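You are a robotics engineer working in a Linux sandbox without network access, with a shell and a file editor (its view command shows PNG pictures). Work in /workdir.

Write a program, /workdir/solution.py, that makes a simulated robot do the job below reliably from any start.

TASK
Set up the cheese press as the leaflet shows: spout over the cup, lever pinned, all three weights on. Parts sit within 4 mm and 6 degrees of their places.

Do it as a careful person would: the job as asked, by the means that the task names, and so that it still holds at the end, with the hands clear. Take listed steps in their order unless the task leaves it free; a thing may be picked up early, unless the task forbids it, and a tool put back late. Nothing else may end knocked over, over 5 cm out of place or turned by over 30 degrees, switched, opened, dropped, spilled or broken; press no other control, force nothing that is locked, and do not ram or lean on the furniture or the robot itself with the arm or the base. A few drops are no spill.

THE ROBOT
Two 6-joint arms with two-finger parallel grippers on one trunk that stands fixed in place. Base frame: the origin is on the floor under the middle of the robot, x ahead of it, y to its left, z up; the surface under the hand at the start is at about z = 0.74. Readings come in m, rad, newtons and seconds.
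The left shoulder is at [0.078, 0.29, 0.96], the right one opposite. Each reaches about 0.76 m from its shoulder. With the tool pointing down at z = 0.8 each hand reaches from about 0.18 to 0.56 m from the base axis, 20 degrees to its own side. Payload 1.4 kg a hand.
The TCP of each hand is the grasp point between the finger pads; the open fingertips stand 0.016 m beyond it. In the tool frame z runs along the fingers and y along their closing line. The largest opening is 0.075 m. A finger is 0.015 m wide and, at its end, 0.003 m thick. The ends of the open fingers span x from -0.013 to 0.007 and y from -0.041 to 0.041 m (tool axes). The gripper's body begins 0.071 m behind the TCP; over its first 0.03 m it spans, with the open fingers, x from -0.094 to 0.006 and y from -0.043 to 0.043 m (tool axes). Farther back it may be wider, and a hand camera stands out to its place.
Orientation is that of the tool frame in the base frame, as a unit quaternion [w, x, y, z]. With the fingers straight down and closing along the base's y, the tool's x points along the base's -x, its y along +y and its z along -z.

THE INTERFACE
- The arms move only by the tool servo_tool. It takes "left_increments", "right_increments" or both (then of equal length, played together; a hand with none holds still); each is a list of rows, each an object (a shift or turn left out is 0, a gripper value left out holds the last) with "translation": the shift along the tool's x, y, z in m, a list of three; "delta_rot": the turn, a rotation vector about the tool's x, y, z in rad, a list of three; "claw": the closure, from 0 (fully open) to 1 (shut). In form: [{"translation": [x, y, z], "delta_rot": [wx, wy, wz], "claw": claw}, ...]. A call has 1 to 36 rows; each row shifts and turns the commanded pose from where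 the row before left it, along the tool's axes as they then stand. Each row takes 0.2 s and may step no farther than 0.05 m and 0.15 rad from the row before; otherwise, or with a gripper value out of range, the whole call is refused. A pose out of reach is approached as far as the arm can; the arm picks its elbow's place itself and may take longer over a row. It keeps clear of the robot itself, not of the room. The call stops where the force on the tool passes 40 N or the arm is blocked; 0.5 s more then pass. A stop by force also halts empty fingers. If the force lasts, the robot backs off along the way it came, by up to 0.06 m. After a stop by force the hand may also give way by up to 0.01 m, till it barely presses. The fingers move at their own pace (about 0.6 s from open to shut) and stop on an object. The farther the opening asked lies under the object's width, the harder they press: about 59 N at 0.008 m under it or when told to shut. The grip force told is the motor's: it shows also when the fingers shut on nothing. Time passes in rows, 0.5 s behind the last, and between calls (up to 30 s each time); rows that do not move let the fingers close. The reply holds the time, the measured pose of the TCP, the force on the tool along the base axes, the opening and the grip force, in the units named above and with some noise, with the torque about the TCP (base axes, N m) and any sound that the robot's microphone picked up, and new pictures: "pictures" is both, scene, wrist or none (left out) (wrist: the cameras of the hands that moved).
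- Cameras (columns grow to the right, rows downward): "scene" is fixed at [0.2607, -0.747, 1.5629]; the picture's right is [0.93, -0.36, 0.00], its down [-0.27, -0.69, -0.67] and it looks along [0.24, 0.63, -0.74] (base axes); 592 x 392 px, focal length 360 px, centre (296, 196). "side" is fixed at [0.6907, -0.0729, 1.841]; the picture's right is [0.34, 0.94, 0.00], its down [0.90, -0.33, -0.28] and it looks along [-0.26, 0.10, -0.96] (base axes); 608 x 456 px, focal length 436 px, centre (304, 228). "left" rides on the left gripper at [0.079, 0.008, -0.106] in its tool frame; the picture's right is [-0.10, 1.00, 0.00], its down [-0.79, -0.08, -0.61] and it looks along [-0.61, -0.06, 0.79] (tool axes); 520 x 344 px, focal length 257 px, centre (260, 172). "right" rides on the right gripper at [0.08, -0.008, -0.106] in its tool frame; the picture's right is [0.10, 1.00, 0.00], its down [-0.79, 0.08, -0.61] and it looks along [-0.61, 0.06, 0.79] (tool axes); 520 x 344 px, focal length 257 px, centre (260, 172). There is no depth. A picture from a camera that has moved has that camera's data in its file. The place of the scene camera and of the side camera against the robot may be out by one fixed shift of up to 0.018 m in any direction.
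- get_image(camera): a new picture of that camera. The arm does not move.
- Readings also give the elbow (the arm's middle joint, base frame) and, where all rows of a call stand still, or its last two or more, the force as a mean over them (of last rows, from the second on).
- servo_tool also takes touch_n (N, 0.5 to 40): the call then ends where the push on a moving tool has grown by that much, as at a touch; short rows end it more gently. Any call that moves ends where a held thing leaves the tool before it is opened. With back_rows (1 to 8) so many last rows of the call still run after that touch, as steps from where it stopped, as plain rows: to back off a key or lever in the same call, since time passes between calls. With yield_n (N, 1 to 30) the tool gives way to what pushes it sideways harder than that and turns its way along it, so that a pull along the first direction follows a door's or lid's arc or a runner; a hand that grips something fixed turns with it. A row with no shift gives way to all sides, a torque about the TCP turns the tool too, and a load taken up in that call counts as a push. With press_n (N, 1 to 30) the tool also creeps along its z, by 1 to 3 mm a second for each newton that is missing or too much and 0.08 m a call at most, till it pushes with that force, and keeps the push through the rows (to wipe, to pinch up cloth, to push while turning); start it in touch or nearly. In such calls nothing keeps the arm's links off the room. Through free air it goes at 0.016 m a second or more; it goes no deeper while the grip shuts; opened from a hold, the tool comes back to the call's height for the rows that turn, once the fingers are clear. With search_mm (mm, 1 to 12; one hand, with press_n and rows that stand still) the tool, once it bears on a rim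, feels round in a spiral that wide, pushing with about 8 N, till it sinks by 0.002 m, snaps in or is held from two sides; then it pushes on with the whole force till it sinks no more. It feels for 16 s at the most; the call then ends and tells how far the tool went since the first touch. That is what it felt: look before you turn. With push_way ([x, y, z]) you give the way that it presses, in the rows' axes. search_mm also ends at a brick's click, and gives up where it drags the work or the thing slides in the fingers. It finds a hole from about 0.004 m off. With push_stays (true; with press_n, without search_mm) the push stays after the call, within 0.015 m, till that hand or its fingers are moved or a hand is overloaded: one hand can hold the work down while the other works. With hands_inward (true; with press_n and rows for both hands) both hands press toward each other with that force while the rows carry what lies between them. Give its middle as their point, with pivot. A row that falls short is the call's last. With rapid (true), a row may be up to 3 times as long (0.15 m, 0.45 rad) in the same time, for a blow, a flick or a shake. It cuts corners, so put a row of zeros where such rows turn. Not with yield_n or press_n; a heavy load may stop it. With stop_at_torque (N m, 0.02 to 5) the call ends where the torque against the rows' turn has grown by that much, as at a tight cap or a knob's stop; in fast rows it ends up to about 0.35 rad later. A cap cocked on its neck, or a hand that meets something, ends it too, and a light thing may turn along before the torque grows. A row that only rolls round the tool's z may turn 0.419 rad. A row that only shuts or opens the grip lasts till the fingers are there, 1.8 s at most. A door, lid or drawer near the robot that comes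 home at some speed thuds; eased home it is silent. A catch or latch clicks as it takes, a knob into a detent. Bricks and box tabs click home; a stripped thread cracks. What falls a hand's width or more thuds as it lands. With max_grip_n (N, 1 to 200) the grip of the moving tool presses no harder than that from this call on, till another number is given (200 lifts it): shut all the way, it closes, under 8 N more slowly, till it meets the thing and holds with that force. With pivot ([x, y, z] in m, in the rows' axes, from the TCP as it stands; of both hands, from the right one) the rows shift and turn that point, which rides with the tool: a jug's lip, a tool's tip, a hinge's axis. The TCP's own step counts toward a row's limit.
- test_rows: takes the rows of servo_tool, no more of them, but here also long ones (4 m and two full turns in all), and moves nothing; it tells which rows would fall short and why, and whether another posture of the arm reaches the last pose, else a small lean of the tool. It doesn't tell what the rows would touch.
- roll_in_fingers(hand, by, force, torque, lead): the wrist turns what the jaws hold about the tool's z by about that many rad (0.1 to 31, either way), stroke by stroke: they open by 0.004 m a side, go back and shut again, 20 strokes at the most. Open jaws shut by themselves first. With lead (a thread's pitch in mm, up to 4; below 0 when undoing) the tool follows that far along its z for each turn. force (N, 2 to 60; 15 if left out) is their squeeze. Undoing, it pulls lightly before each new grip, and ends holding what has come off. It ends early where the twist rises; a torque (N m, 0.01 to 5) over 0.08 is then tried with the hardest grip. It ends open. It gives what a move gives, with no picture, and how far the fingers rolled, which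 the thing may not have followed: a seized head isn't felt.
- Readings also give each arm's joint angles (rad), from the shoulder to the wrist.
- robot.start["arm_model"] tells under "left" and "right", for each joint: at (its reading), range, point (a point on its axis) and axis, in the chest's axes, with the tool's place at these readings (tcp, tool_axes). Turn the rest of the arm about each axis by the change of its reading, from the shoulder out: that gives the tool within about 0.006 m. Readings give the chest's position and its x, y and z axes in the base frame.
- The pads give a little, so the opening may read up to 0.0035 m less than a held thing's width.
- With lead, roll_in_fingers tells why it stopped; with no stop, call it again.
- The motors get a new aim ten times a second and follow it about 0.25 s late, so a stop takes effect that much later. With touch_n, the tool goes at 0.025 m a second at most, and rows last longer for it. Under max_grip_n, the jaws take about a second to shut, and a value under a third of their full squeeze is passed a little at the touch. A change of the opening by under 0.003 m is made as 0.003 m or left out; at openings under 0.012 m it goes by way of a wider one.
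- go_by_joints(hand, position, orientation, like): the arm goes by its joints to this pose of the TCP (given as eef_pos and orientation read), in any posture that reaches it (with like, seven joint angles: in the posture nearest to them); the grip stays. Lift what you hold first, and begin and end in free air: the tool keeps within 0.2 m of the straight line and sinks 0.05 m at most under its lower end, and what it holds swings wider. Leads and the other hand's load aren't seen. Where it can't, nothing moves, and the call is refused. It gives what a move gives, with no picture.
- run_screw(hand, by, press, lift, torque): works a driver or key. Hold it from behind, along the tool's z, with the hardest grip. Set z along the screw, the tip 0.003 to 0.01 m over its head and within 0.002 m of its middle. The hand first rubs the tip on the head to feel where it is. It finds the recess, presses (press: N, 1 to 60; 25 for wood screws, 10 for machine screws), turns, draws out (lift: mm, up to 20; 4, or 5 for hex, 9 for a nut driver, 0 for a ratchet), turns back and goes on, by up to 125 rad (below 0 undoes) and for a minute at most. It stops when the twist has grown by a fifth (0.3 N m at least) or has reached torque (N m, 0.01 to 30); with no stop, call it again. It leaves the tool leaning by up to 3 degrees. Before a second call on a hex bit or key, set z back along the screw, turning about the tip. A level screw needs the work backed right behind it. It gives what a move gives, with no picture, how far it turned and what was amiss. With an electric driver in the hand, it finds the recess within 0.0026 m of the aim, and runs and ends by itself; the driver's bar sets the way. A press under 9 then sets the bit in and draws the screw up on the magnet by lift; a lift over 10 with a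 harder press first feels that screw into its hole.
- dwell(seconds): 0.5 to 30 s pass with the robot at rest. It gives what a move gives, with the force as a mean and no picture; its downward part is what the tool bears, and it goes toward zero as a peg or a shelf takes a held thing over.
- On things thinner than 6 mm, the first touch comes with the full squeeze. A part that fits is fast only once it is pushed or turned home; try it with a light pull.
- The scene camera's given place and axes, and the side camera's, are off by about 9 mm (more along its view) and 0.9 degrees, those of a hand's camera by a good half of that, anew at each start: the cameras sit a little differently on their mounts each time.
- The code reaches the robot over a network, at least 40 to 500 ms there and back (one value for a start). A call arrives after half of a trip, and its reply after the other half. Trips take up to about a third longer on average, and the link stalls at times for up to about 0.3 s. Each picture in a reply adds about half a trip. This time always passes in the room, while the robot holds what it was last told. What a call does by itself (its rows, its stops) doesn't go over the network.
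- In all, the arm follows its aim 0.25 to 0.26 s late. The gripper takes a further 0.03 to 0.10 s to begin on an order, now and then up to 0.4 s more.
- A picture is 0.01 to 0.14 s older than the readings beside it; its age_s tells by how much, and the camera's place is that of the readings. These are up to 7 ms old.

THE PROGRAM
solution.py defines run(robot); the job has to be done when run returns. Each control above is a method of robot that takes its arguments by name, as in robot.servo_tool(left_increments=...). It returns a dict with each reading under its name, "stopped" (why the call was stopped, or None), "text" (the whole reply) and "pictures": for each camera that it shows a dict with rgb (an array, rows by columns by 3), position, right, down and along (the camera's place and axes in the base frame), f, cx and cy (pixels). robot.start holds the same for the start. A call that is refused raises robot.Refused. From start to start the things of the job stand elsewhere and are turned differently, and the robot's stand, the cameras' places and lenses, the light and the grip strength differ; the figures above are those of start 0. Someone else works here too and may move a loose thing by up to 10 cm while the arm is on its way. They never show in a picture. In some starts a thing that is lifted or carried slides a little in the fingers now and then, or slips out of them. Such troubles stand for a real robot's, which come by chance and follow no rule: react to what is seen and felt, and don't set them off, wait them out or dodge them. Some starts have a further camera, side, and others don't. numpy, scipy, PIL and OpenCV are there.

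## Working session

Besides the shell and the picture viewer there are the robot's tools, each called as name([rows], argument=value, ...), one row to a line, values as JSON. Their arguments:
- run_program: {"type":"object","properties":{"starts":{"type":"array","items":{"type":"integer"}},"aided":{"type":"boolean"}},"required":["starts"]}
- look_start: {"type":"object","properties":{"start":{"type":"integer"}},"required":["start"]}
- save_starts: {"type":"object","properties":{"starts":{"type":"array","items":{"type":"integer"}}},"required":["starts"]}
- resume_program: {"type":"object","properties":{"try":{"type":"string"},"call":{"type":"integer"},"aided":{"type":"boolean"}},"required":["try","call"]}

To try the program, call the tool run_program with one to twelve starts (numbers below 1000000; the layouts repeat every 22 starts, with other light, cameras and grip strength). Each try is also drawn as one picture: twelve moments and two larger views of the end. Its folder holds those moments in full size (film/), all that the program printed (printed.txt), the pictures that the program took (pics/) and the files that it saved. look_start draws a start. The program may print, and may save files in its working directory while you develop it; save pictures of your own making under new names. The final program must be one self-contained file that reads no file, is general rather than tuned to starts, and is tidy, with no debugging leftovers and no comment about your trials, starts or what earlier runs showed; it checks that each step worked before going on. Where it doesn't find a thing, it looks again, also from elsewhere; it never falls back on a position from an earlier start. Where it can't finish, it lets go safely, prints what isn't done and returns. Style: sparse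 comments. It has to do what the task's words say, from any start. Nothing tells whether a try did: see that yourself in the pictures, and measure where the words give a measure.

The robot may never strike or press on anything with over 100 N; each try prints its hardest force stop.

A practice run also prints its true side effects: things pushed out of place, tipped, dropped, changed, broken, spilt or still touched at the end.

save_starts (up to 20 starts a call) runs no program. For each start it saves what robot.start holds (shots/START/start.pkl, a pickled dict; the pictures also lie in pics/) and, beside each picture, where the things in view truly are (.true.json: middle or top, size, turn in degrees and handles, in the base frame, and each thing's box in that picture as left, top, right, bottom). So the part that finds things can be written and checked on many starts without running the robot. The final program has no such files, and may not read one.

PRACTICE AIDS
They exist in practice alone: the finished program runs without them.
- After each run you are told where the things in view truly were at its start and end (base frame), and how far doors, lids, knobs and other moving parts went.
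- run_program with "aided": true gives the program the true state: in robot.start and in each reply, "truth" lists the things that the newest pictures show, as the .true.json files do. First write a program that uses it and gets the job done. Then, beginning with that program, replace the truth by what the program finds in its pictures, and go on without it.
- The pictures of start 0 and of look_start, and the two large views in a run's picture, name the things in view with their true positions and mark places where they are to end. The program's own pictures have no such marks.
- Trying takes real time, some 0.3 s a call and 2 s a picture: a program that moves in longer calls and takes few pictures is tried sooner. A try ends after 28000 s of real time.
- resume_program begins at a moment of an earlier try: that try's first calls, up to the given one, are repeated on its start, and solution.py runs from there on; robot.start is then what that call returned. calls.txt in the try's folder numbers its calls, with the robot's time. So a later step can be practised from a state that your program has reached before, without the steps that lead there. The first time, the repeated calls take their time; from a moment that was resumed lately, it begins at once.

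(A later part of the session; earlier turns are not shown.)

```bash
cd /workdir && ls && wc -l src/*.py
```

```text
S.py
build.py
dev
dv.py
ed.py
ev
ev.sh
ev_rec.py
ev_run.py
ev_show.py
ex
lf.sh
lg.sh
lv.py
mont.py
pics
rl.py
rp.py
runs
shots
solution.py
src
start0
t_all.py
t_cam.py
t_crop.py
t_dbg.py
t_err.py
t_err2.py
t_find.py
t_fing.py
t_lab.py
t_mock.py
t_pin.py
t_plan.py
t_rough.py
t_smoke.py
t_stiff.py
t_stiff2.py
t_track.py
t_x.py
tl.py
v
   173 src/a_geometry.py
   249 src/b_shapes.py
   241 src/c_world.py
    39 src/d_body.py
   315 src/e_vision.py
   220 src/f_search.py
   126 src/g_room.py
   225 src/h_plan.py
   272 src/i_pilot.py
   487 src/j_job.py
  2347 total
```

```bash
cd /workdir && cat src/a_geometry.py src/b_shapes.py
```

```text
"""Assembles the cheese press with two arms, guided by the hand cameras."""
import functools
import itertools
import math
from collections import namedtuple
from contextlib import suppress

import cv2
import numpy as np
from scipy.linalg import block_diag
from scipy.sparse.csgraph import dijkstra
from scipy.spatial import ConvexHull
from scipy.spatial.distance import cdist
from scipy.spatial.transform import Rotation

MM = 1e-3
DEG = math.pi / 180
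TABLE = 0.74
UP = np.array([0.0, 0.0, 1.0])
EYE = np.eye(4)
norm = np.linalg.norm


class Trouble(Exception):
    """A step did not work out."""


# ---------------------------------------------------------------- geometry

def rot(axis, angle):
    """Poses that turn about a coordinate axis; angle may be an array."""
    angle = np.asarray(angle, float)
    T = np.zeros(angle.shape + (4, 4))
    a, b = (axis + 1) % 3, (axis + 2) % 3
    T[..., axis, axis] = T[..., 3, 3] = 1
    T[..., a, a] = T[..., b, b] = np.cos(angle)
    T[..., b, a] = np.sin(angle)
    T[..., a, b] = -T[..., b, a]
    return T


def pose(p=(0, 0, 0), R=None):
    p = np.asarray(p, float)
    R = np.eye(3) if R is None else R
    T = np.zeros(np.broadcast_shapes(p.shape[:-1], R.shape[:-2]) + (4, 4))
    T[..., :3, :3], T[..., :3, 3], T[..., 3, 3] = R, p, 1
    return T


def shift(x=0.0, y=0.0, z=0.0):
    return pose((x * MM, y * MM, z * MM))


def inv(T):
    R = np.swapaxes(T[..., :3, :3], -1, -2)
    return pose(-(R @ T[..., :3, 3:])[..., 0], R)


def apply(T, P):
    if T.ndim == 2:
        return P @ T[:3, :3].T + T[:3, 3]
    return P @ np.swapaxes(T[..., :3, :3], -1, -2) + T[..., None, :3, 3]


def nudge(twist):
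    twist = np.asarray(twist, float)
    return pose(twist[..., :3], Rotation.from_rotvec(twist[..., 3:].copy()).as_matrix())


def twist_of(T):
    return np.concatenate([T[..., :3, 3], Rotation.from_matrix(T[..., :3, :3].copy()).as_rotvec()], -1)


def turn_of(T):
    return np.arccos(np.clip((T[..., 0, 0] + T[..., 1, 1] + T[..., 2, 2] - 1) / 2, -1, 1))


def skew(v):
    K = np.zeros(np.shape(v)[:-1] + (3, 3))
    K[..., 0, 1], K[..., 0, 2], K[..., 1, 2] = -v[..., 2], v[..., 1], -v[..., 0]
    return K - np.swapaxes(K, -1, -2)


def adjoint(T):
    A = np.zeros((6, 6))
    A[:3, :3] = A[3:, 3:] = T[:3, :3]
    A[:3, 3:] = skew(T[:3, 3]) @ T[:3, :3]
    return A


def unit(v):
    return v / (norm(v, axis=-1, keepdims=True) + 1e-12)


def grid(*axes):
    return np.stack(np.meshgrid(*axes, indexing='ij'), -1).reshape(-1, len(axes)).astype(float)


def between(A, B, n):
    """Poses on the straight way from A to B, without A."""
    return A @ nudge(np.outer(np.arange(1, n + 1) / n, twist_of(inv(A) @ B)))


# -------------------------------------------------------------- kinematics

HALF = math.pi / 2
LOW = np.array([-2.583, -1.536, 0.24, -1.536, 0.035, -2.059])
HIGH = np.array([3.019, 2.059, 3.054, 1.536, 3.107, 2.059])
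UPPER, FORE, BEND, DROP = 0.264, math.hypot(0.245, 0.06), math.atan2(0.245, 0.06), 0.074
DOWN = rot(1, math.pi)
FLANGE = DOWN @ shift(44, 0, 166.3)


def heading(yaw, pitch, roll=0.0):
    """A tool pointing down, pitched forward and yawed, then rolled about its fingers; in degrees."""
    return rot(2, yaw * DEG) @ rot(1, -pitch * DEG) @ DOWN @ rot(2, roll * DEG)


def chain(side, q):
    """The six link frames and the tool frame."""
    q = np.moveaxis(np.asarray(q, float), -1, 0)
    steps = [(shift(60, -300 * side, 960), rot(2, side * q[0])), (shift(20), rot(1, q[1])),
             (shift(z=264), rot(1, q[2] - HALF)), (shift(245, 0, 60), rot(1, q[3] - HALF)),
             (shift(z=-74), rot(0, -side * (q[4] - HALF))), (EYE, rot(2, -side * q[5]))]
    frames, T = [], EYE
    for offset, turn in steps:
        T = T @ offset @ turn
        frames.append(T)
    return frames + [T @ FLANGE]


def joints_for(side, T):
    """Inverse kinematics; NaN where the pose is too far away."""
    W = T @ inv(FLANGE)
    w = W[..., :3, 3] - [0.06, -0.3 * side, 0.96]
    azimuth = np.arctan2(w[..., 1], w[..., 0])
    M = rot(2, -azimuth)[..., :3, :3] @ W[..., :3, :3]
    sway = np.arcsin(np.clip(-M[..., 1, 2], -1, 1))
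    pitch = np.arctan2(M[..., 0, 2], M[..., 2, 2])
    roll = np.arctan2(M[..., 1, 0], M[..., 1, 1])
    r = np.hypot(w[..., 0], w[..., 1]) - 0.02 + DROP * np.sin(pitch)
    z = w[..., 2] + DROP * np.cos(pitch)
    k = (r * r + z * z - UPPER ** 2 - FORE ** 2) / (2 * UPPER * FORE)
    k = np.where(np.abs(k) < 1, k, np.nan)
    fold = np.arccos(k)
    shoulder = np.arctan2(r, z) - np.arctan2(FORE * np.sin(fold), UPPER + FORE * k)
    elbow = fold - BEND + HALF
    return np.stack([side * azimuth, shoulder, elbow, pitch - shoulder - elbow + math.pi,
                     HALF - side * sway, -side * roll], -1)


def hinges(side):
    return zip((2, 1, 1, 1, 0, 2), (side, 1, 1, 1, -side, -side))


def jacobian(side, frames):
    """Twist of the tool, in its own frame, for each joint."""
    back = inv(frames[6])
    return np.stack([sign * adjoint(back @ T)[:, 3 + axis] for T, (axis, sign) in zip(frames, hinges(side))], 1)


def twisting(side, frames, force, point, link=6):
    """The torque that a force at a point of some link puts on each joint."""
    at = frames[link][..., :3, :] @ np.r_[point, 1]
    return np.stack([(j <= link) * sign * (np.cross(at - T[..., :3, 3], force) * T[..., :3, axis]).sum(-1)
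                     for j, (T, (axis, sign)) in enumerate(zip(frames, hinges(side)))], -1)


def slack(q):
    """Distance from the nearest joint limit, the stretched elbow or the wrist's singularity."""
    room = np.minimum(q - LOW, HIGH - q) - [0, 0, 0.1, 0, 0.2, 0]
    return np.nan_to_num(room.min(-1), nan=-1.0)


# ------------------------------------------------------------ shapes, in mm

GREEN, PALE, RED, BRASS, BLACK, WHITE, BLUE, DARK, HIDDEN, STEEL = range(10)
STEP = 2.5 * MM
ALONG_Y = rot(0, -HALF)


def stations(a, b):
    n = max(2, int(norm(b - a) / STEP))
    return a + np.outer((np.arange(n) + 0.5) / n, b - a)


def edge_rows(P, *vectors):
    """Edge samples: point, tangent and the normals of the two faces that meet there."""
    return np.stack(np.broadcast_arrays(P, *vectors), 1)


class Solid:
    cuts = ()

    def minus(self, *cuts):
        self.cuts = cuts
        for cut in cuts:
            self.rows = np.r_[self.rows, cut.rows]
            cut.open_to(self.corners)
        return self

    def distance(self, P):
        return np.maximum.reduce([self.depth(P)] + [-cut.depth(P) for cut in self.cuts])

    def outline(self, eye):
        return []


class Block(Solid):
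    """The convex hull of some corners."""

    def __init__(self, corners, tint=None):
        self.corners, self.tint = np.asarray(corners, float) * MM, tint
        planes = ConvexHull(self.corners).equations
        planes = planes[np.unique(planes.round(6) + 0.0, axis=0, return_index=True)[1]]
        self.normals, self.offsets = planes[:, :3], planes[:, 3]
        on, rows = np.abs(self.corners @ self.normals.T + self.offsets) < 1e-6, []
        for a, b in itertools.combinations(range(len(planes)), 2):
            ends = self.corners[on[:, a] & on[:, b]]
            if len(ends) > 1:
                rows.append(edge_rows(stations(ends[0], ends[-1]), unit(ends[-1] - ends[0]), *self.normals[[a, b]]))
        self.rows = np.concatenate(rows)

    def open_to(self, corners):
        self.offsets = self.offsets - ((corners @ self.normals.T + self.offsets).max(0) < 1e-6)

    def depth(self, P):
        return (self.normals @ P.T + self.offsets[:, None]).max(0)

    def span(self, P, D, grow):
        rate = self.normals @ D.T
        rate[np.abs(rate) < 1e-9] = 1e-9
        t = (grow - self.offsets[:, None] - self.normals @ P.T) / rate
        return np.where(rate < 0, t, -9).max(0), np.where(rate > 0, t, 9).min(0)


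class Round(Solid):
    """A convex solid of revolution with the profile [(radius, height), ...]."""

    def __init__(self, profile, tint=None, at=EYE):
        self.profile, self.tint, self.at, self.back = np.array(profile, float) * MM, tint, at, inv(at)
        run = unit(np.diff(self.profile, axis=0))
        self.normals = np.r_[[[0, -1]], np.c_[run[:, 1], -run[:, 0]], [[0, 1]]]
        self.offsets = -(self.normals * np.r_[self.profile[:1], self.profile]).sum(1)
        widest, rows = self.profile[:, 0].max(), []
        self.corners = apply(at, grid((-widest, widest), (-widest, widest), self.profile[[0, -1], 1]))
        for (r, z), below, above in zip(self.profile, self.normals, self.normals[1:]):
            out = rot(2, np.linspace(0, 2 * math.pi, max(14, int(6.3 * r / STEP)), endpoint=False))[:, :3, 0]
            rows.append(edge_rows(r * out + z * UP, np.cross(UP, out),
                                  below[0] * out + below[1] * UP, above[0] * out + above[1] * UP))
        self.rows = self.placed(np.concatenate(rows))

    def placed(self, rows):
        rows = rows @ self.at[:3, :3].T
        rows[:, 0] += self.at[:3, 3]
        return rows

    def open_to(self, corners):
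        z = apply(self.back, corners)[:, 2]
        self.offsets[0] -= z.min() > self.offsets[0] - 1e-6
        self.offsets[-1] -= z.max() < 1e-6 - self.offsets[-1]

    def depth(self, P):
        Q = apply(self.back, P)
        return (self.normals @ [np.hypot(Q[:, 0], Q[:, 1]), Q[:, 2]] + self.offsets[:, None]).max(0)

    def span(self, P, D, grow):
        Q, D = apply(self.back, P), D @ self.at[:3, :3]
        radius = self.profile[:, 0].min() + grow
        a = (D[:, :2] ** 2).sum(1) + 1e-12
        b = (Q[:, :2] * D[:, :2]).sum(1)
        square = b * b - a * ((Q[:, :2] ** 2).sum(1) - radius ** 2)
        root = np.sqrt(np.maximum(square, 0))
        rise = np.where(np.abs(D[:, 2]) < 1e-9, 1e-9, D[:, 2])
        u, v = (self.offsets[0] - grow - Q[:, 2]) / rise, (grow - self.offsets[-1] - Q[:, 2]) / rise
        return (np.where(square > 0, np.maximum((-b - root) / a, np.minimum(u, v)), 9),
                np.minimum((root - b) / a, np.maximum(u, v)))

    def outline(self, eye):
        e = apply(self.back, eye)
        for (r0, z0), (r1, z1), (nr, nz) in zip(self.profile, self.profile[1:], self.normals[1:]):
            cos = (nr * r0 + nz * (z0 - e[2])) / (nr * math.hypot(e[0], e[1]) + 1e-9)
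            if abs(cos) < 1 and z1 - z0 > 2.5 * MM:
                for angle in math.atan2(e[1], e[0]) + np.array([-1, 1]) * math.acos(cos):
                    out = np.array([math.cos(angle), math.sin(angle), 0])
                    a, b, n = r0 * out + z0 * UP, r1 * out + z1 * UP, nr * out + nz * UP
                    yield self.placed(edge_rows(stations(a, b), unit(b - a), n, n))


def extent(v):
    return (-v, v) if np.isscalar(v) else v


def box(x, y, z, tint=None, bevel=0.0):
    x, y, z = extent(x), extent(y), extent(z)
    if not bevel:
        return Block(grid(x, y, z), tint)
    top = grid((x[0] + bevel, x[1] - bevel), (y[0] + bevel, y[1] - bevel), z[1:])
    return Block(np.r_[grid(x, y, (z[0], z[1] - bevel)), top], tint)


def rod(radius, z, tint=None, at=EYE, bevel=(0, 0)):
    (z0, z1), (b0, b1) = extent(z), bevel
    sides = [(radius, z0 + b0), (radius, z1 - b1)]
    return Round([(radius - b0, z0)] * bool(b0) + sides + [(radius - b1, z1)] * bool(b1), tint, at)


def scatter(P, n):
    """Picks points so that each is as far as can be from those before it."""
    order, gaps = [0], norm(P - P[0], axis=1)
    for _ in range(n - 1):
        order.append(gaps.argmax())
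        gaps = np.minimum(gaps, norm(P - P[order[-1]], axis=1))
    return P[order]


class Shape:
    """A union of solids, with its edges and with points in and around it."""

    def __init__(self, *solids):
        self.solids = solids
        corners = np.concatenate([s.corners for s in solids])
        self.low, self.high = corners.min(0), corners.max(0)
        self.middle, self.radius = (self.low + self.high) / 2, norm(self.high - self.low) / 2
        self.upright = pose(-self.low[2] * UP)
        self.find_edges()
        P = np.random.default_rng(0).uniform(self.low - 8 * MM, self.high + 8 * MM, (30000, 3))
        d = self.distance(P)
        self.centre = P[d < 0].mean(0)
        self.skin = scatter(P[(d < -0.3 * MM) & (d > -3 * MM)][:1500], 300)
        self.tints = np.array([s.tint for s in solids])[np.argmin([s.distance(self.skin) for s in solids], 0)]
        self.halo = scatter(P[(d > 4.5 * MM) & (d < 8 * MM)][:1500], 150)
        P = np.r_[self.edges[self.convex, 0], self.skin]
        self.probes = P[np.unique(np.round(P / max(5 * MM, self.radius / 14)), axis=0, return_index=True)[1]]

    def distance(self, P):
        return np.minimum.reduce([s.distance(P) for s in self.solids])

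    def find_edges(self):
        E = np.concatenate([s.rows for s in self.solids])
        E = E[np.sort(np.unique(np.round(E[:, 0] / 2e-4 + 0.123), axis=0, return_index=True)[1])]
        signs = grid((-1, 1), (-1, 1))
        around = E[:, :1] + 5e-5 * signs @ np.linalg.pinv(E[:, 2:]).transpose(0, 2, 1)
        inside = (self.distance(around.reshape(-1, 3)) < 0).reshape(-1, 4)
        convex, concave = inside.sum(1) == 1, inside.sum(1) == 3
        E[:, 2:] *= np.where(convex[:, None], -signs[inside.argmax(1)], signs[inside.argmin(1)])[:, :, None]
        self.edges, self.convex = E[convex | concave], convex[convex | concave]
        self.sharp = (self.edges[:, 2] * self.edges[:, 3]).sum(1) < 0.5

    def hides(self, P, eye, grow=-0.2 * MM):
        """Whether the shape stands between each point and the eye."""
        length = norm(eye - P, axis=1)
        D = (eye - P) / length[:, None]
        hidden = np.zeros(len(P), bool)
        for solid in self.solids:
            enter, leave = solid.span(P, D, grow)
            enter, leave = np.maximum(enter, 1.0 * MM), np.minimum(leave, length)
            hit = leave > enter
            for cut in solid.cuts if hit.any() else ():
                a, b = cut.span(P, D, 0.2 * MM)
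                hit &= (a > enter) | (b < leave)
            hidden |= hit
        return hidden

    def features(self, eye):
        """Edge samples that face the eye: rows, how much each counts, and which are on the outline."""
        facing = (self.edges[:, 2:] * unit(eye - self.edges[:, :1])).sum(2)
        rim = self.convex & (facing[:, 0] * facing[:, 1] < 0)
        use = rim | self.sharp & (facing.min(1) > 0.12)
        weight = np.where(rim, 1.0, np.where(self.convex, 0.6, 0.25))
        rows = np.concatenate([self.edges[use]] + [r for s in self.solids for r in s.outline(eye)])
        more = len(rows) - use.sum()
        return rows, np.r_[weight[use], np.ones(more)], np.r_[rim[use], np.ones(more, bool)]


def fork(x, floor, top, tint, hole=None):
    prongs = [box((x - 11, x + 11), y, (floor, top), tint, bevel=2) for y in ((-17, -7.5), (7.5, 17))]
    return [p.minus(rod(4.4, y, at=shift(x, 0, hole) @ ALONG_Y)) if hole else p
            for p, y in zip(prongs, ((-17, -7.5), (7.5, 17)))]


def studs(offset, radius, z, tint):
    return [rod(radius, z, tint, shift(x, y), (0, 1.5)) for x, y in grid((-offset, offset), (-offset, offset))]


def make_shapes():
    hexagon = [(10.6 * math.sin(a), y, 10.6 * math.cos(a)) for a in np.arange(6) * 60 * DEG for y in (-33, -9)]
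    return {
        'base': Shape(
            box(135, 80, (18, 47.6), PALE).minus(box((78.25, 101.75), 17.7, (24, 47.6))),
            box((-107, -73), 23, (47.6, 139.7), PALE), box((-101, -79), 17, (139.7, 166), PALE),
            *fork(-90, 166, 208, PALE, hole=187), *studs(46.2, 4, (47.6, 54.6), BRASS),
            box((-129.5, -94.5), 85, (0, 18), RED), box((94.5, 129.5), 85, (0, 18), RED),
            box(36, (-148, -70), (0, 5.5), RED),
            rod(31.5, (5.5, 9.7), BRASS, shift(0, -113)).minus(rod(27.3, (5.5, 9.7), at=shift(0, -113)))),
        'cup': Shape(Round([(25, 0), (27, 33.7)], BLUE).minus(Round([(23.3, 5), (25, 33.7)]))),
        'pan': Shape(
            rod(60.3, (0, 19.1), STEEL).minus(rod(58, (2.9, 19.1))),
            box(10, (-100.3, -59), (2, 11), STEEL).minus(box(8.5, (-100.3, -59), (3.5, 11))),
            *studs(34.2, 3, (2.9, 9), STEEL)),
        'mold': Shape(rod(44.3, (0, 58.8), WHITE).minus(rod(41.3, (37.3, 58.8)))),
        'follower': Shape(rod(38.1, (0, 11.8), RED), rod(15.9, (11.8, 33.2), RED)),
        'post': Shape(box(11, 17, (0, 23), PALE), box(17, 23, (23, 114.5), PALE),
                      box(11, 17, (114.5, 146.4), PALE), *fork(0, 146.4, 182, PALE)),
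        'bar': Shape(box(118, 26, (0, 18), PALE).minus(
            box(10.7, 10.7, (0, 18)), box((-101.8, -78.2), 17.9, (0, 18)), box((78.2, 101.8), 17.9, (0, 18)))),
        'plunger': Shape(box(10, 10, (0, 44), RED), box(11, 17, (44, 53.7), RED), *fork(0, 53.7, 80, RED)),
        'lever': Shape(box(163, 7, (0, 20), RED).minus(
            rod(4.4, 7, at=shift(-146, 0, 10) @ ALONG_Y), rod(4.5, (0, 20), at=shift(145)))),
        'pin': Shape(Block(hexagon, BRASS), rod(3.9, (-9, 33), BRASS, ALONG_Y, (0, 1.5))),
        'spindle': Shape(rod(3.8, (0, 19), BRASS), rod(20, (19, 22), BRASS), rod(4.3, (22, 80), BRASS, bevel=(0, 1.5))),
        'weight': Shape(rod(26, (0, 15), BLACK, bevel=(1, 1)).minus(rod(6, (0, 15)))),
        'rack': Shape(box(96, 33, (0, 25), DARK).minus(
            box((-80, -55), 18, (2, 25)), box((-17, 6), 11.5, (2, 25)), rod(4.5, (2, 25), at=shift(62)))),
        'leaflet': Shape(Block([(x, y + t, z) for x in (-210, 210) for y, z in ((0, 0), (151, 264)) for t in (0, 4)], WHITE)),
    }


SHAPES = make_shapes()
SHAPES['pin'].upright = shift(z=9)
SHAPES['leaflet'].halo = np.random.default_rng(0).uniform((-0.22, -0.03, 0.001), (0.22, -0.004, 0.002), (300, 3))
```

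```bash
cd /workdir && cat src/c_world.py src/d_body.py
```

```text
# ----------------------------- one Kalman filter over both arms and all things

def spread(mm, degrees):
    return np.diag(np.r_[np.broadcast_to(mm, 3) * MM, np.broadcast_to(degrees, 3) * DEG] ** 2)


class Frame:
    """A pose that rides on a parent frame; six states hold its error."""

    def __init__(self, world, local, cov, parent=None):
        self.world, self.local, self.parent = world, local, parent
        self.slot = world.reserve(cov)
        world.frames.append(self)

    @property
    def pose(self):
        return self.parent.pose @ self.local if self.parent else self.local

    def sway(self):
        """Twist of this frame for each state of the filter."""
        J = adjoint(inv(self.local)) @ self.parent.sway() if self.parent else np.zeros((6, len(self.world.cov)))
        J[:, self.slot] += np.eye(6)
        return J

    def sway_against(self, other):
        return self.sway() - adjoint(inv(self.pose) @ other.pose) @ other.sway() if other else self.sway()

    def doubt(self, other=None):
        J = self.sway_against(other)
        return J @ self.world.cov @ J.T

    def correct(self, step):
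        self.local = self.local @ nudge(step[self.slot])

    def remap(self, J):
        F = np.eye(J.shape[1])
        F[self.slot] = J
        self.world.cov = F @ self.world.cov @ F.T

    def loosen(self, cov, axes=None):
        """Allows for a motion, given along the axes of another pose."""
        if axes is not None:
            A = adjoint(inv(self.pose) @ axes)
            cov = A @ cov @ A.T
        self.world.cov[self.slot, self.slot] += cov

    def attach(self, parent):
        self.remap(self.sway_against(parent))
        self.local, self.parent = inv(parent.pose) @ self.pose if parent else self.pose, parent

    def reset(self, local, cov, parent=None):
        self.world.cov[self.slot] = self.world.cov[:, self.slot] = 0
        self.world.cov[self.slot, self.slot] = cov
        self.local, self.parent = local, parent


class Thing(Frame):
    def __init__(self, world, name, kind):
        super().__init__(world, EYE, spread(1, 1))
        self.name, self.kind, self.shape = name, kind, SHAPES[kind]
        self.known = self.fitted = False
        self.share = None
        self.turns = rot(1 if kind == 'pin' else 2, np.linspace(0, 2 * math.pi, SYMMETRY.get(kind, 1), endpoint=False))

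    @property
    def middle(self):
        return apply(self.pose, self.shape.middle)

    @property
    def holder(self):
        return self.parent if isinstance(self.parent, Arm) else None

    def unsettle(self, mm, degrees):
        self.loosen(spread(mm, degrees), pose(self.middle))


LINK_MASSES = [(1, (0, 0, 0.13), 1.3), (2, (0.12, 0, 0.055), 1.0), (3, (0.02, 0, -0.05), 0.85), (6, (-0.04, 0, -0.1), 0.6)]
PLAYING, PLAY = [0, 4], np.array([0.14, 0.09]) * DEG
STIFFNESS = np.array([80, 80, 80, 10, 10, 10])
DRIFT = spread(0.85, 0.14)


class Arm(Frame):
    """The true tool frame: joint offsets, backlash, sag, a shifted and leaning foot, and a drifting rest."""

    def __init__(self, world, name, start):
        super().__init__(world, EYE, DRIFT)
        self.name, self.side = name, 1 if name == 'right' else -1
        self.play, self.held, self.q = np.zeros(2), None, None
        frames = chain(self.side, np.delete(start[name + '_joint angles'], 2))
        self.foot, self.rest = pose(frames[0][:3, 3]), self.torques(frames)
        self.errors = np.r_[np.zeros(6), PLAY * 0.75, 0.8e-3, 0.4e-3, 4e-3, 0, 0, 0, 0, -0.5 * DEG, 0]
        L = np.diag(np.r_[np.array([0.5, 0.6, 0.9, 3.8, 2.2, 3.8]) * DEG, PLAY / 3, 0.4e-3, 1.2e-3, 3e-3,
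                          [6 * MM] * 3, 0.3 * DEG, 0.5 * DEG, 0])
        L[11:14, :6] = -frames[6][:3, :3] @ jacobian(self.side, frames)[:3] @ L[:6, :6]
        self.error_slot = world.reserve(L @ L.T)
        self.read(start)
        self.command, self.lead = self.reading, np.zeros(6)
        self.home = joints_for(self.side, pose((0.29, -0.44 * self.side, 1.03)) @ heading(0, 10))
        picture = start['pictures'][name]
        axes = Rotation.from_matrix(np.c_[picture['right'], picture['down'], picture['along']]).as_matrix()
        mount = inv(chain(self.side, self.q)[6]) @ pose(picture['position'], axes)
        self.camera = Frame(world, mount, spread((3.5, 3.5, 6.5), 0.35), self)
        self.lens = picture['f'], np.array([picture['cx'], picture['cy']]) - 0.5, np.array(picture['rgb'].shape[1::-1])
        logs = np.log(cv2.blur(picture['rgb'], (7, 7))[::4, ::4].reshape(-1, 3) + 4.0)
        green = logs[:, 1] - np.maximum(logs[:, 0], logs[:, 2] + 0.1)
        self.table = np.median(logs[green > np.percentile(green, 85)], 0).astype(np.float32)

    def read(self, reply, passed=()):
        q = np.delete(reply[self.name + '_joint angles'], 2)
        frames = chain(self.side, q)
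        w, x, y, z = reply[self.name + '_orientation']
        told = pose(reply[self.name + '_eef_pos'], Rotation.from_quat([x, y, z, w]).as_matrix())
        trust = np.array([3.5] * 3 + [0.7] * 3)
        J = jacobian(self.side, frames) * trust[:, None]
        q = q + np.linalg.solve(J.T @ J + np.eye(6), J.T @ (trust * twist_of(inv(frames[6]) @ told)))
        if self.q is not None:
            self.travel([np.where(np.abs(p - q) > 0.012, p, np.nan) for p in passed] + [q])
        self.q, self.width = q, reply[self.name + '_width']
        self.reading = chain(self.side, q)[6]
        self.refresh()

    def travel(self, path):
        last, length = self.q, 0.0
        for q in path:
            q = np.where(np.isnan(q), last, q)
            self.play = np.clip(self.play - (q - last)[PLAYING] / PLAY, -1, 1)
            last, length = q, length + norm(q - last)
        keep = math.exp(-length / 1.5)
        self.local = nudge(keep * twist_of(self.local))
        self.world.cov[self.slot] *= keep
        self.world.cov[:, self.slot] *= keep
        self.loosen((1 - keep ** 2) * DRIFT + spread(0.12, 0.03))

    def load(self, frames):
        """The torques that bear the held thing."""
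        if not self.held:
            return np.zeros(6)
        return twisting(self.side, frames, 9.81 * MASS[self.held.kind] * UP, apply(self.held.local, self.held.shape.centre))

    def torques(self, frames):
        """Gravity's torque on the three joints that bear most of it."""
        own = sum(twisting(self.side, frames, -9.81 * mass * UP, at, link) for link, at, mass in LINK_MASSES)
        return (own - self.load(frames))[1:4]

    def aim(self, q, force=np.zeros(3), point=np.zeros(3)):
        """The pose to command so that the soft joints come to q, bear the load and push with a force."""
        frames = chain(self.side, q)
        return chain(self.side, q + (self.load(frames) + twisting(self.side, frames, force, point)) / STIFFNESS)[6]

    def refresh(self):
        self.gains = np.eye(6, 11)
        self.gains[PLAYING, [6, 7]] = self.play
        self.gains[[1, 2, 3], [8, 9, 10]] = self.torques(chain(self.side, self.q)) - self.rest
        self.offset = self.gains @ self.errors[:11]
        self.lean = self.foot @ nudge(self.errors[11:]) @ inv(self.foot)
        self.links = self.frames(self.q)
        self.tool = self.links[6] @ self.local

    def frames(self, q):
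        return [self.lean @ T for T in chain(self.side, q + self.offset)]

    def solve(self, T):
        """Joint readings at which the tool truly stands at T."""
        return joints_for(self.side, inv(self.lean) @ T @ inv(self.local)) - self.offset

    @property
    def emptied(self):
        return self.width < max(self.gripped - 6 * MM, self.gripped / 2)

    @property
    def parked(self):
        return np.abs(self.q - self.home).max() < 0.1

    @property
    def pose(self):
        return self.tool

    def sway(self):
        J = super().sway()
        J[:, self.error_slot] = np.c_[jacobian(self.side, self.links) @ self.gains, adjoint(inv(self.tool) @ self.foot)]
        return J

    def correct(self, step):
        super().correct(step)
        self.errors = self.errors + step[self.error_slot]
        self.refresh()


MASS = {'cup': 0.02, 'pan': 0.08, 'mold': 0.14, 'follower': 0.05, 'post': 0.09, 'bar': 0.09, 'plunger': 0.02,
        'lever': 0.05, 'pin': 0.04, 'spindle': 0.04, 'weight': 0.2}
SYMMETRY = {'cup': 24, 'mold': 24, 'follower': 24, 'post': 2, 'bar': 2, 'plunger': 2, 'pin': 6, 'spindle': 24, 'weight': 24}
NAMES = ['base', 'leaflet', 'rack', 'cup', 'pan', 'mold', 'follower', 'post', 'bar', 'plunger', 'lever', 'pin', 'spindle',
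         'weight 1', 'weight 2', 'weight 3']


class World:
    def __init__(self, start):
        self.cov, self.frames = np.zeros((0, 0)), []
        self.left, self.right = self.arms = [Arm(self, name, start) for name in ('left', 'right')]
        self.things = {name: Thing(self, name, name.split()[0]) for name in NAMES}
        self.base = self.things['base']
        self.random, self.top = np.random.default_rng(0), None

    def reserve(self, cov):
        n = len(self.cov)
        self.cov = np.pad(self.cov, (0, len(cov)))
        self.cov[n:, n:] = cov
        return slice(n, len(self.cov))

    def known(self):
        return [thing for thing in self.things.values() if thing.known]

    def other(self, arm):
        return self.left if arm is self.right else self.right

    def learn(self, frame, other, information, gradient):
        """Takes in a measurement of the frame's twist against another frame, or against the room."""
        def relative():
            return inv(other.pose) @ frame.pose if other else frame.pose

        before, total = relative(), np.zeros(len(self.cov))
        for _ in range(4):
            J = frame.sway_against(other)
            across = self.cov @ J.T
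            gain = across @ np.linalg.inv(np.eye(6) + information @ J @ across)
            step = gain @ (gradient - information @ (twist_of(inv(before) @ relative()) - J @ total)) - total
            total += step
            for each in self.frames:
                each.correct(step)
            if np.abs(step).max() < 0.004:
                break
        self.cov = self.cov - gain @ information @ across.T
        self.cov = (self.cov + self.cov.T) / 2

    def assume(self, frame, other, T, cov):
        """Takes in that the frame stands at the pose T, as nearly as cov says in its own axes."""
        information = np.linalg.inv(cov)
        self.learn(frame, other, information, information @ twist_of(inv(frame.pose) @ T))


# ------------------------------------------- the robot's own room, as spheres

def beads(a, b, radius, n):
    return np.c_[np.linspace(a, b, n), np.full(n, radius)] * MM


FINGER = Shape(Block([(7, 0, 15), (-8, 0, 13.5), (7, 2, 14), (8, 6.3, -15), (8, 0, -15), (-28, 0, -15)], BLACK),
               Block([(8, 6.3, -15), (8, 0, -15), (-28, 0, -15), (9.5, 19.5, -51), (9.5, 19.5, -71), (9.5, 0, -71),
                      (-66, 0, -71), (-66, 19.5, -71)], BLACK), box((-94, 9), (-36, 20), (-95, -70), BLACK))
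FINGER_OUTLINE = np.array([(-40, 0, -35), (-7.9, 0, 13.2), (5.2, 0, 14.7), (6.9, 2.1, 13.4), (8, 6.3, -15.1),
                           (9.7, 19.5, -51.1)]) * MM
FINGER_BEADS = np.concatenate([beads((front - r, r, z), (back + r, r, z), r, n) for z, r, front, back, n in [
    (14.5, 1.5, 6, -11, 5), (10.5, 2, 7.5, -13, 5), (5.5, 2.5, 7.5, -14, 5), (0, 3, 7.5, -18, 5), (-6, 4, 8, -23, 5),
    (-13, 5, 8, -29, 5), (-22, 6.5, 9, -36, 5), (-32, 8, 9, -45, 5), (-44, 10.5, 10, -56, 4), (-58, 13, 10, -80, 5)]])
HAND_BEADS = np.concatenate([beads((-10, y, -86), (-78, y, -86), 21, 4) for y in (-28, 0, 28)] + [
    beads((-44, 0, -112), (-44, 0, -166), 42, 3), beads((10, 0, -122), (55, 0, -116), 15, 3),
    beads((82, -7, -109), (82, 7, -109), 19, 2)])
ARM_BEADS = [(1, beads((0, 0, 0), (0, 0, 264), 46, 6)), (2, beads((20, 0, 50), (245, 0, 60), 42, 6)),
             (3, beads((0, 0, -10), (35, 0, -74), 44, 3))]
SHELF = Shape(box((-110, 160), 435, (785, 880), DARK), rod(45, (0, 1700), DARK, shift(-40)))
HAND = np.r_[FINGER_BEADS, FINGER_BEADS * [1, -1, 1, 1], HAND_BEADS]
SPREADING = np.outer(np.repeat((0.5, -0.5, 0), (len(FINGER_BEADS), len(FINGER_BEADS), len(HAND_BEADS))), (0, 1, 0))
RADII = np.concatenate([b[:, 3] for _, b in ARM_BEADS] + [HAND[:, 3]])
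LINKS, WIDEST = len(RADII) - len(HAND), 0.075


def hand_beads(T, width):
    return apply(T, HAND[:, :3] + np.multiply.outer(width, SPREADING))


def body_beads(frames, width):
    """Centres of the spheres of a whole arm; those of the links come first."""
    return np.concatenate([apply(frames[link], b[:, :3]) for link, b in ARM_BEADS] + [hand_beads(frames[6], width)], -2)


def finger_poses(T, width):
    return [T @ np.diag([1.0, side, 1, 1]) @ pose((0, width / 2, 0)) for side in (1, -1)]
```

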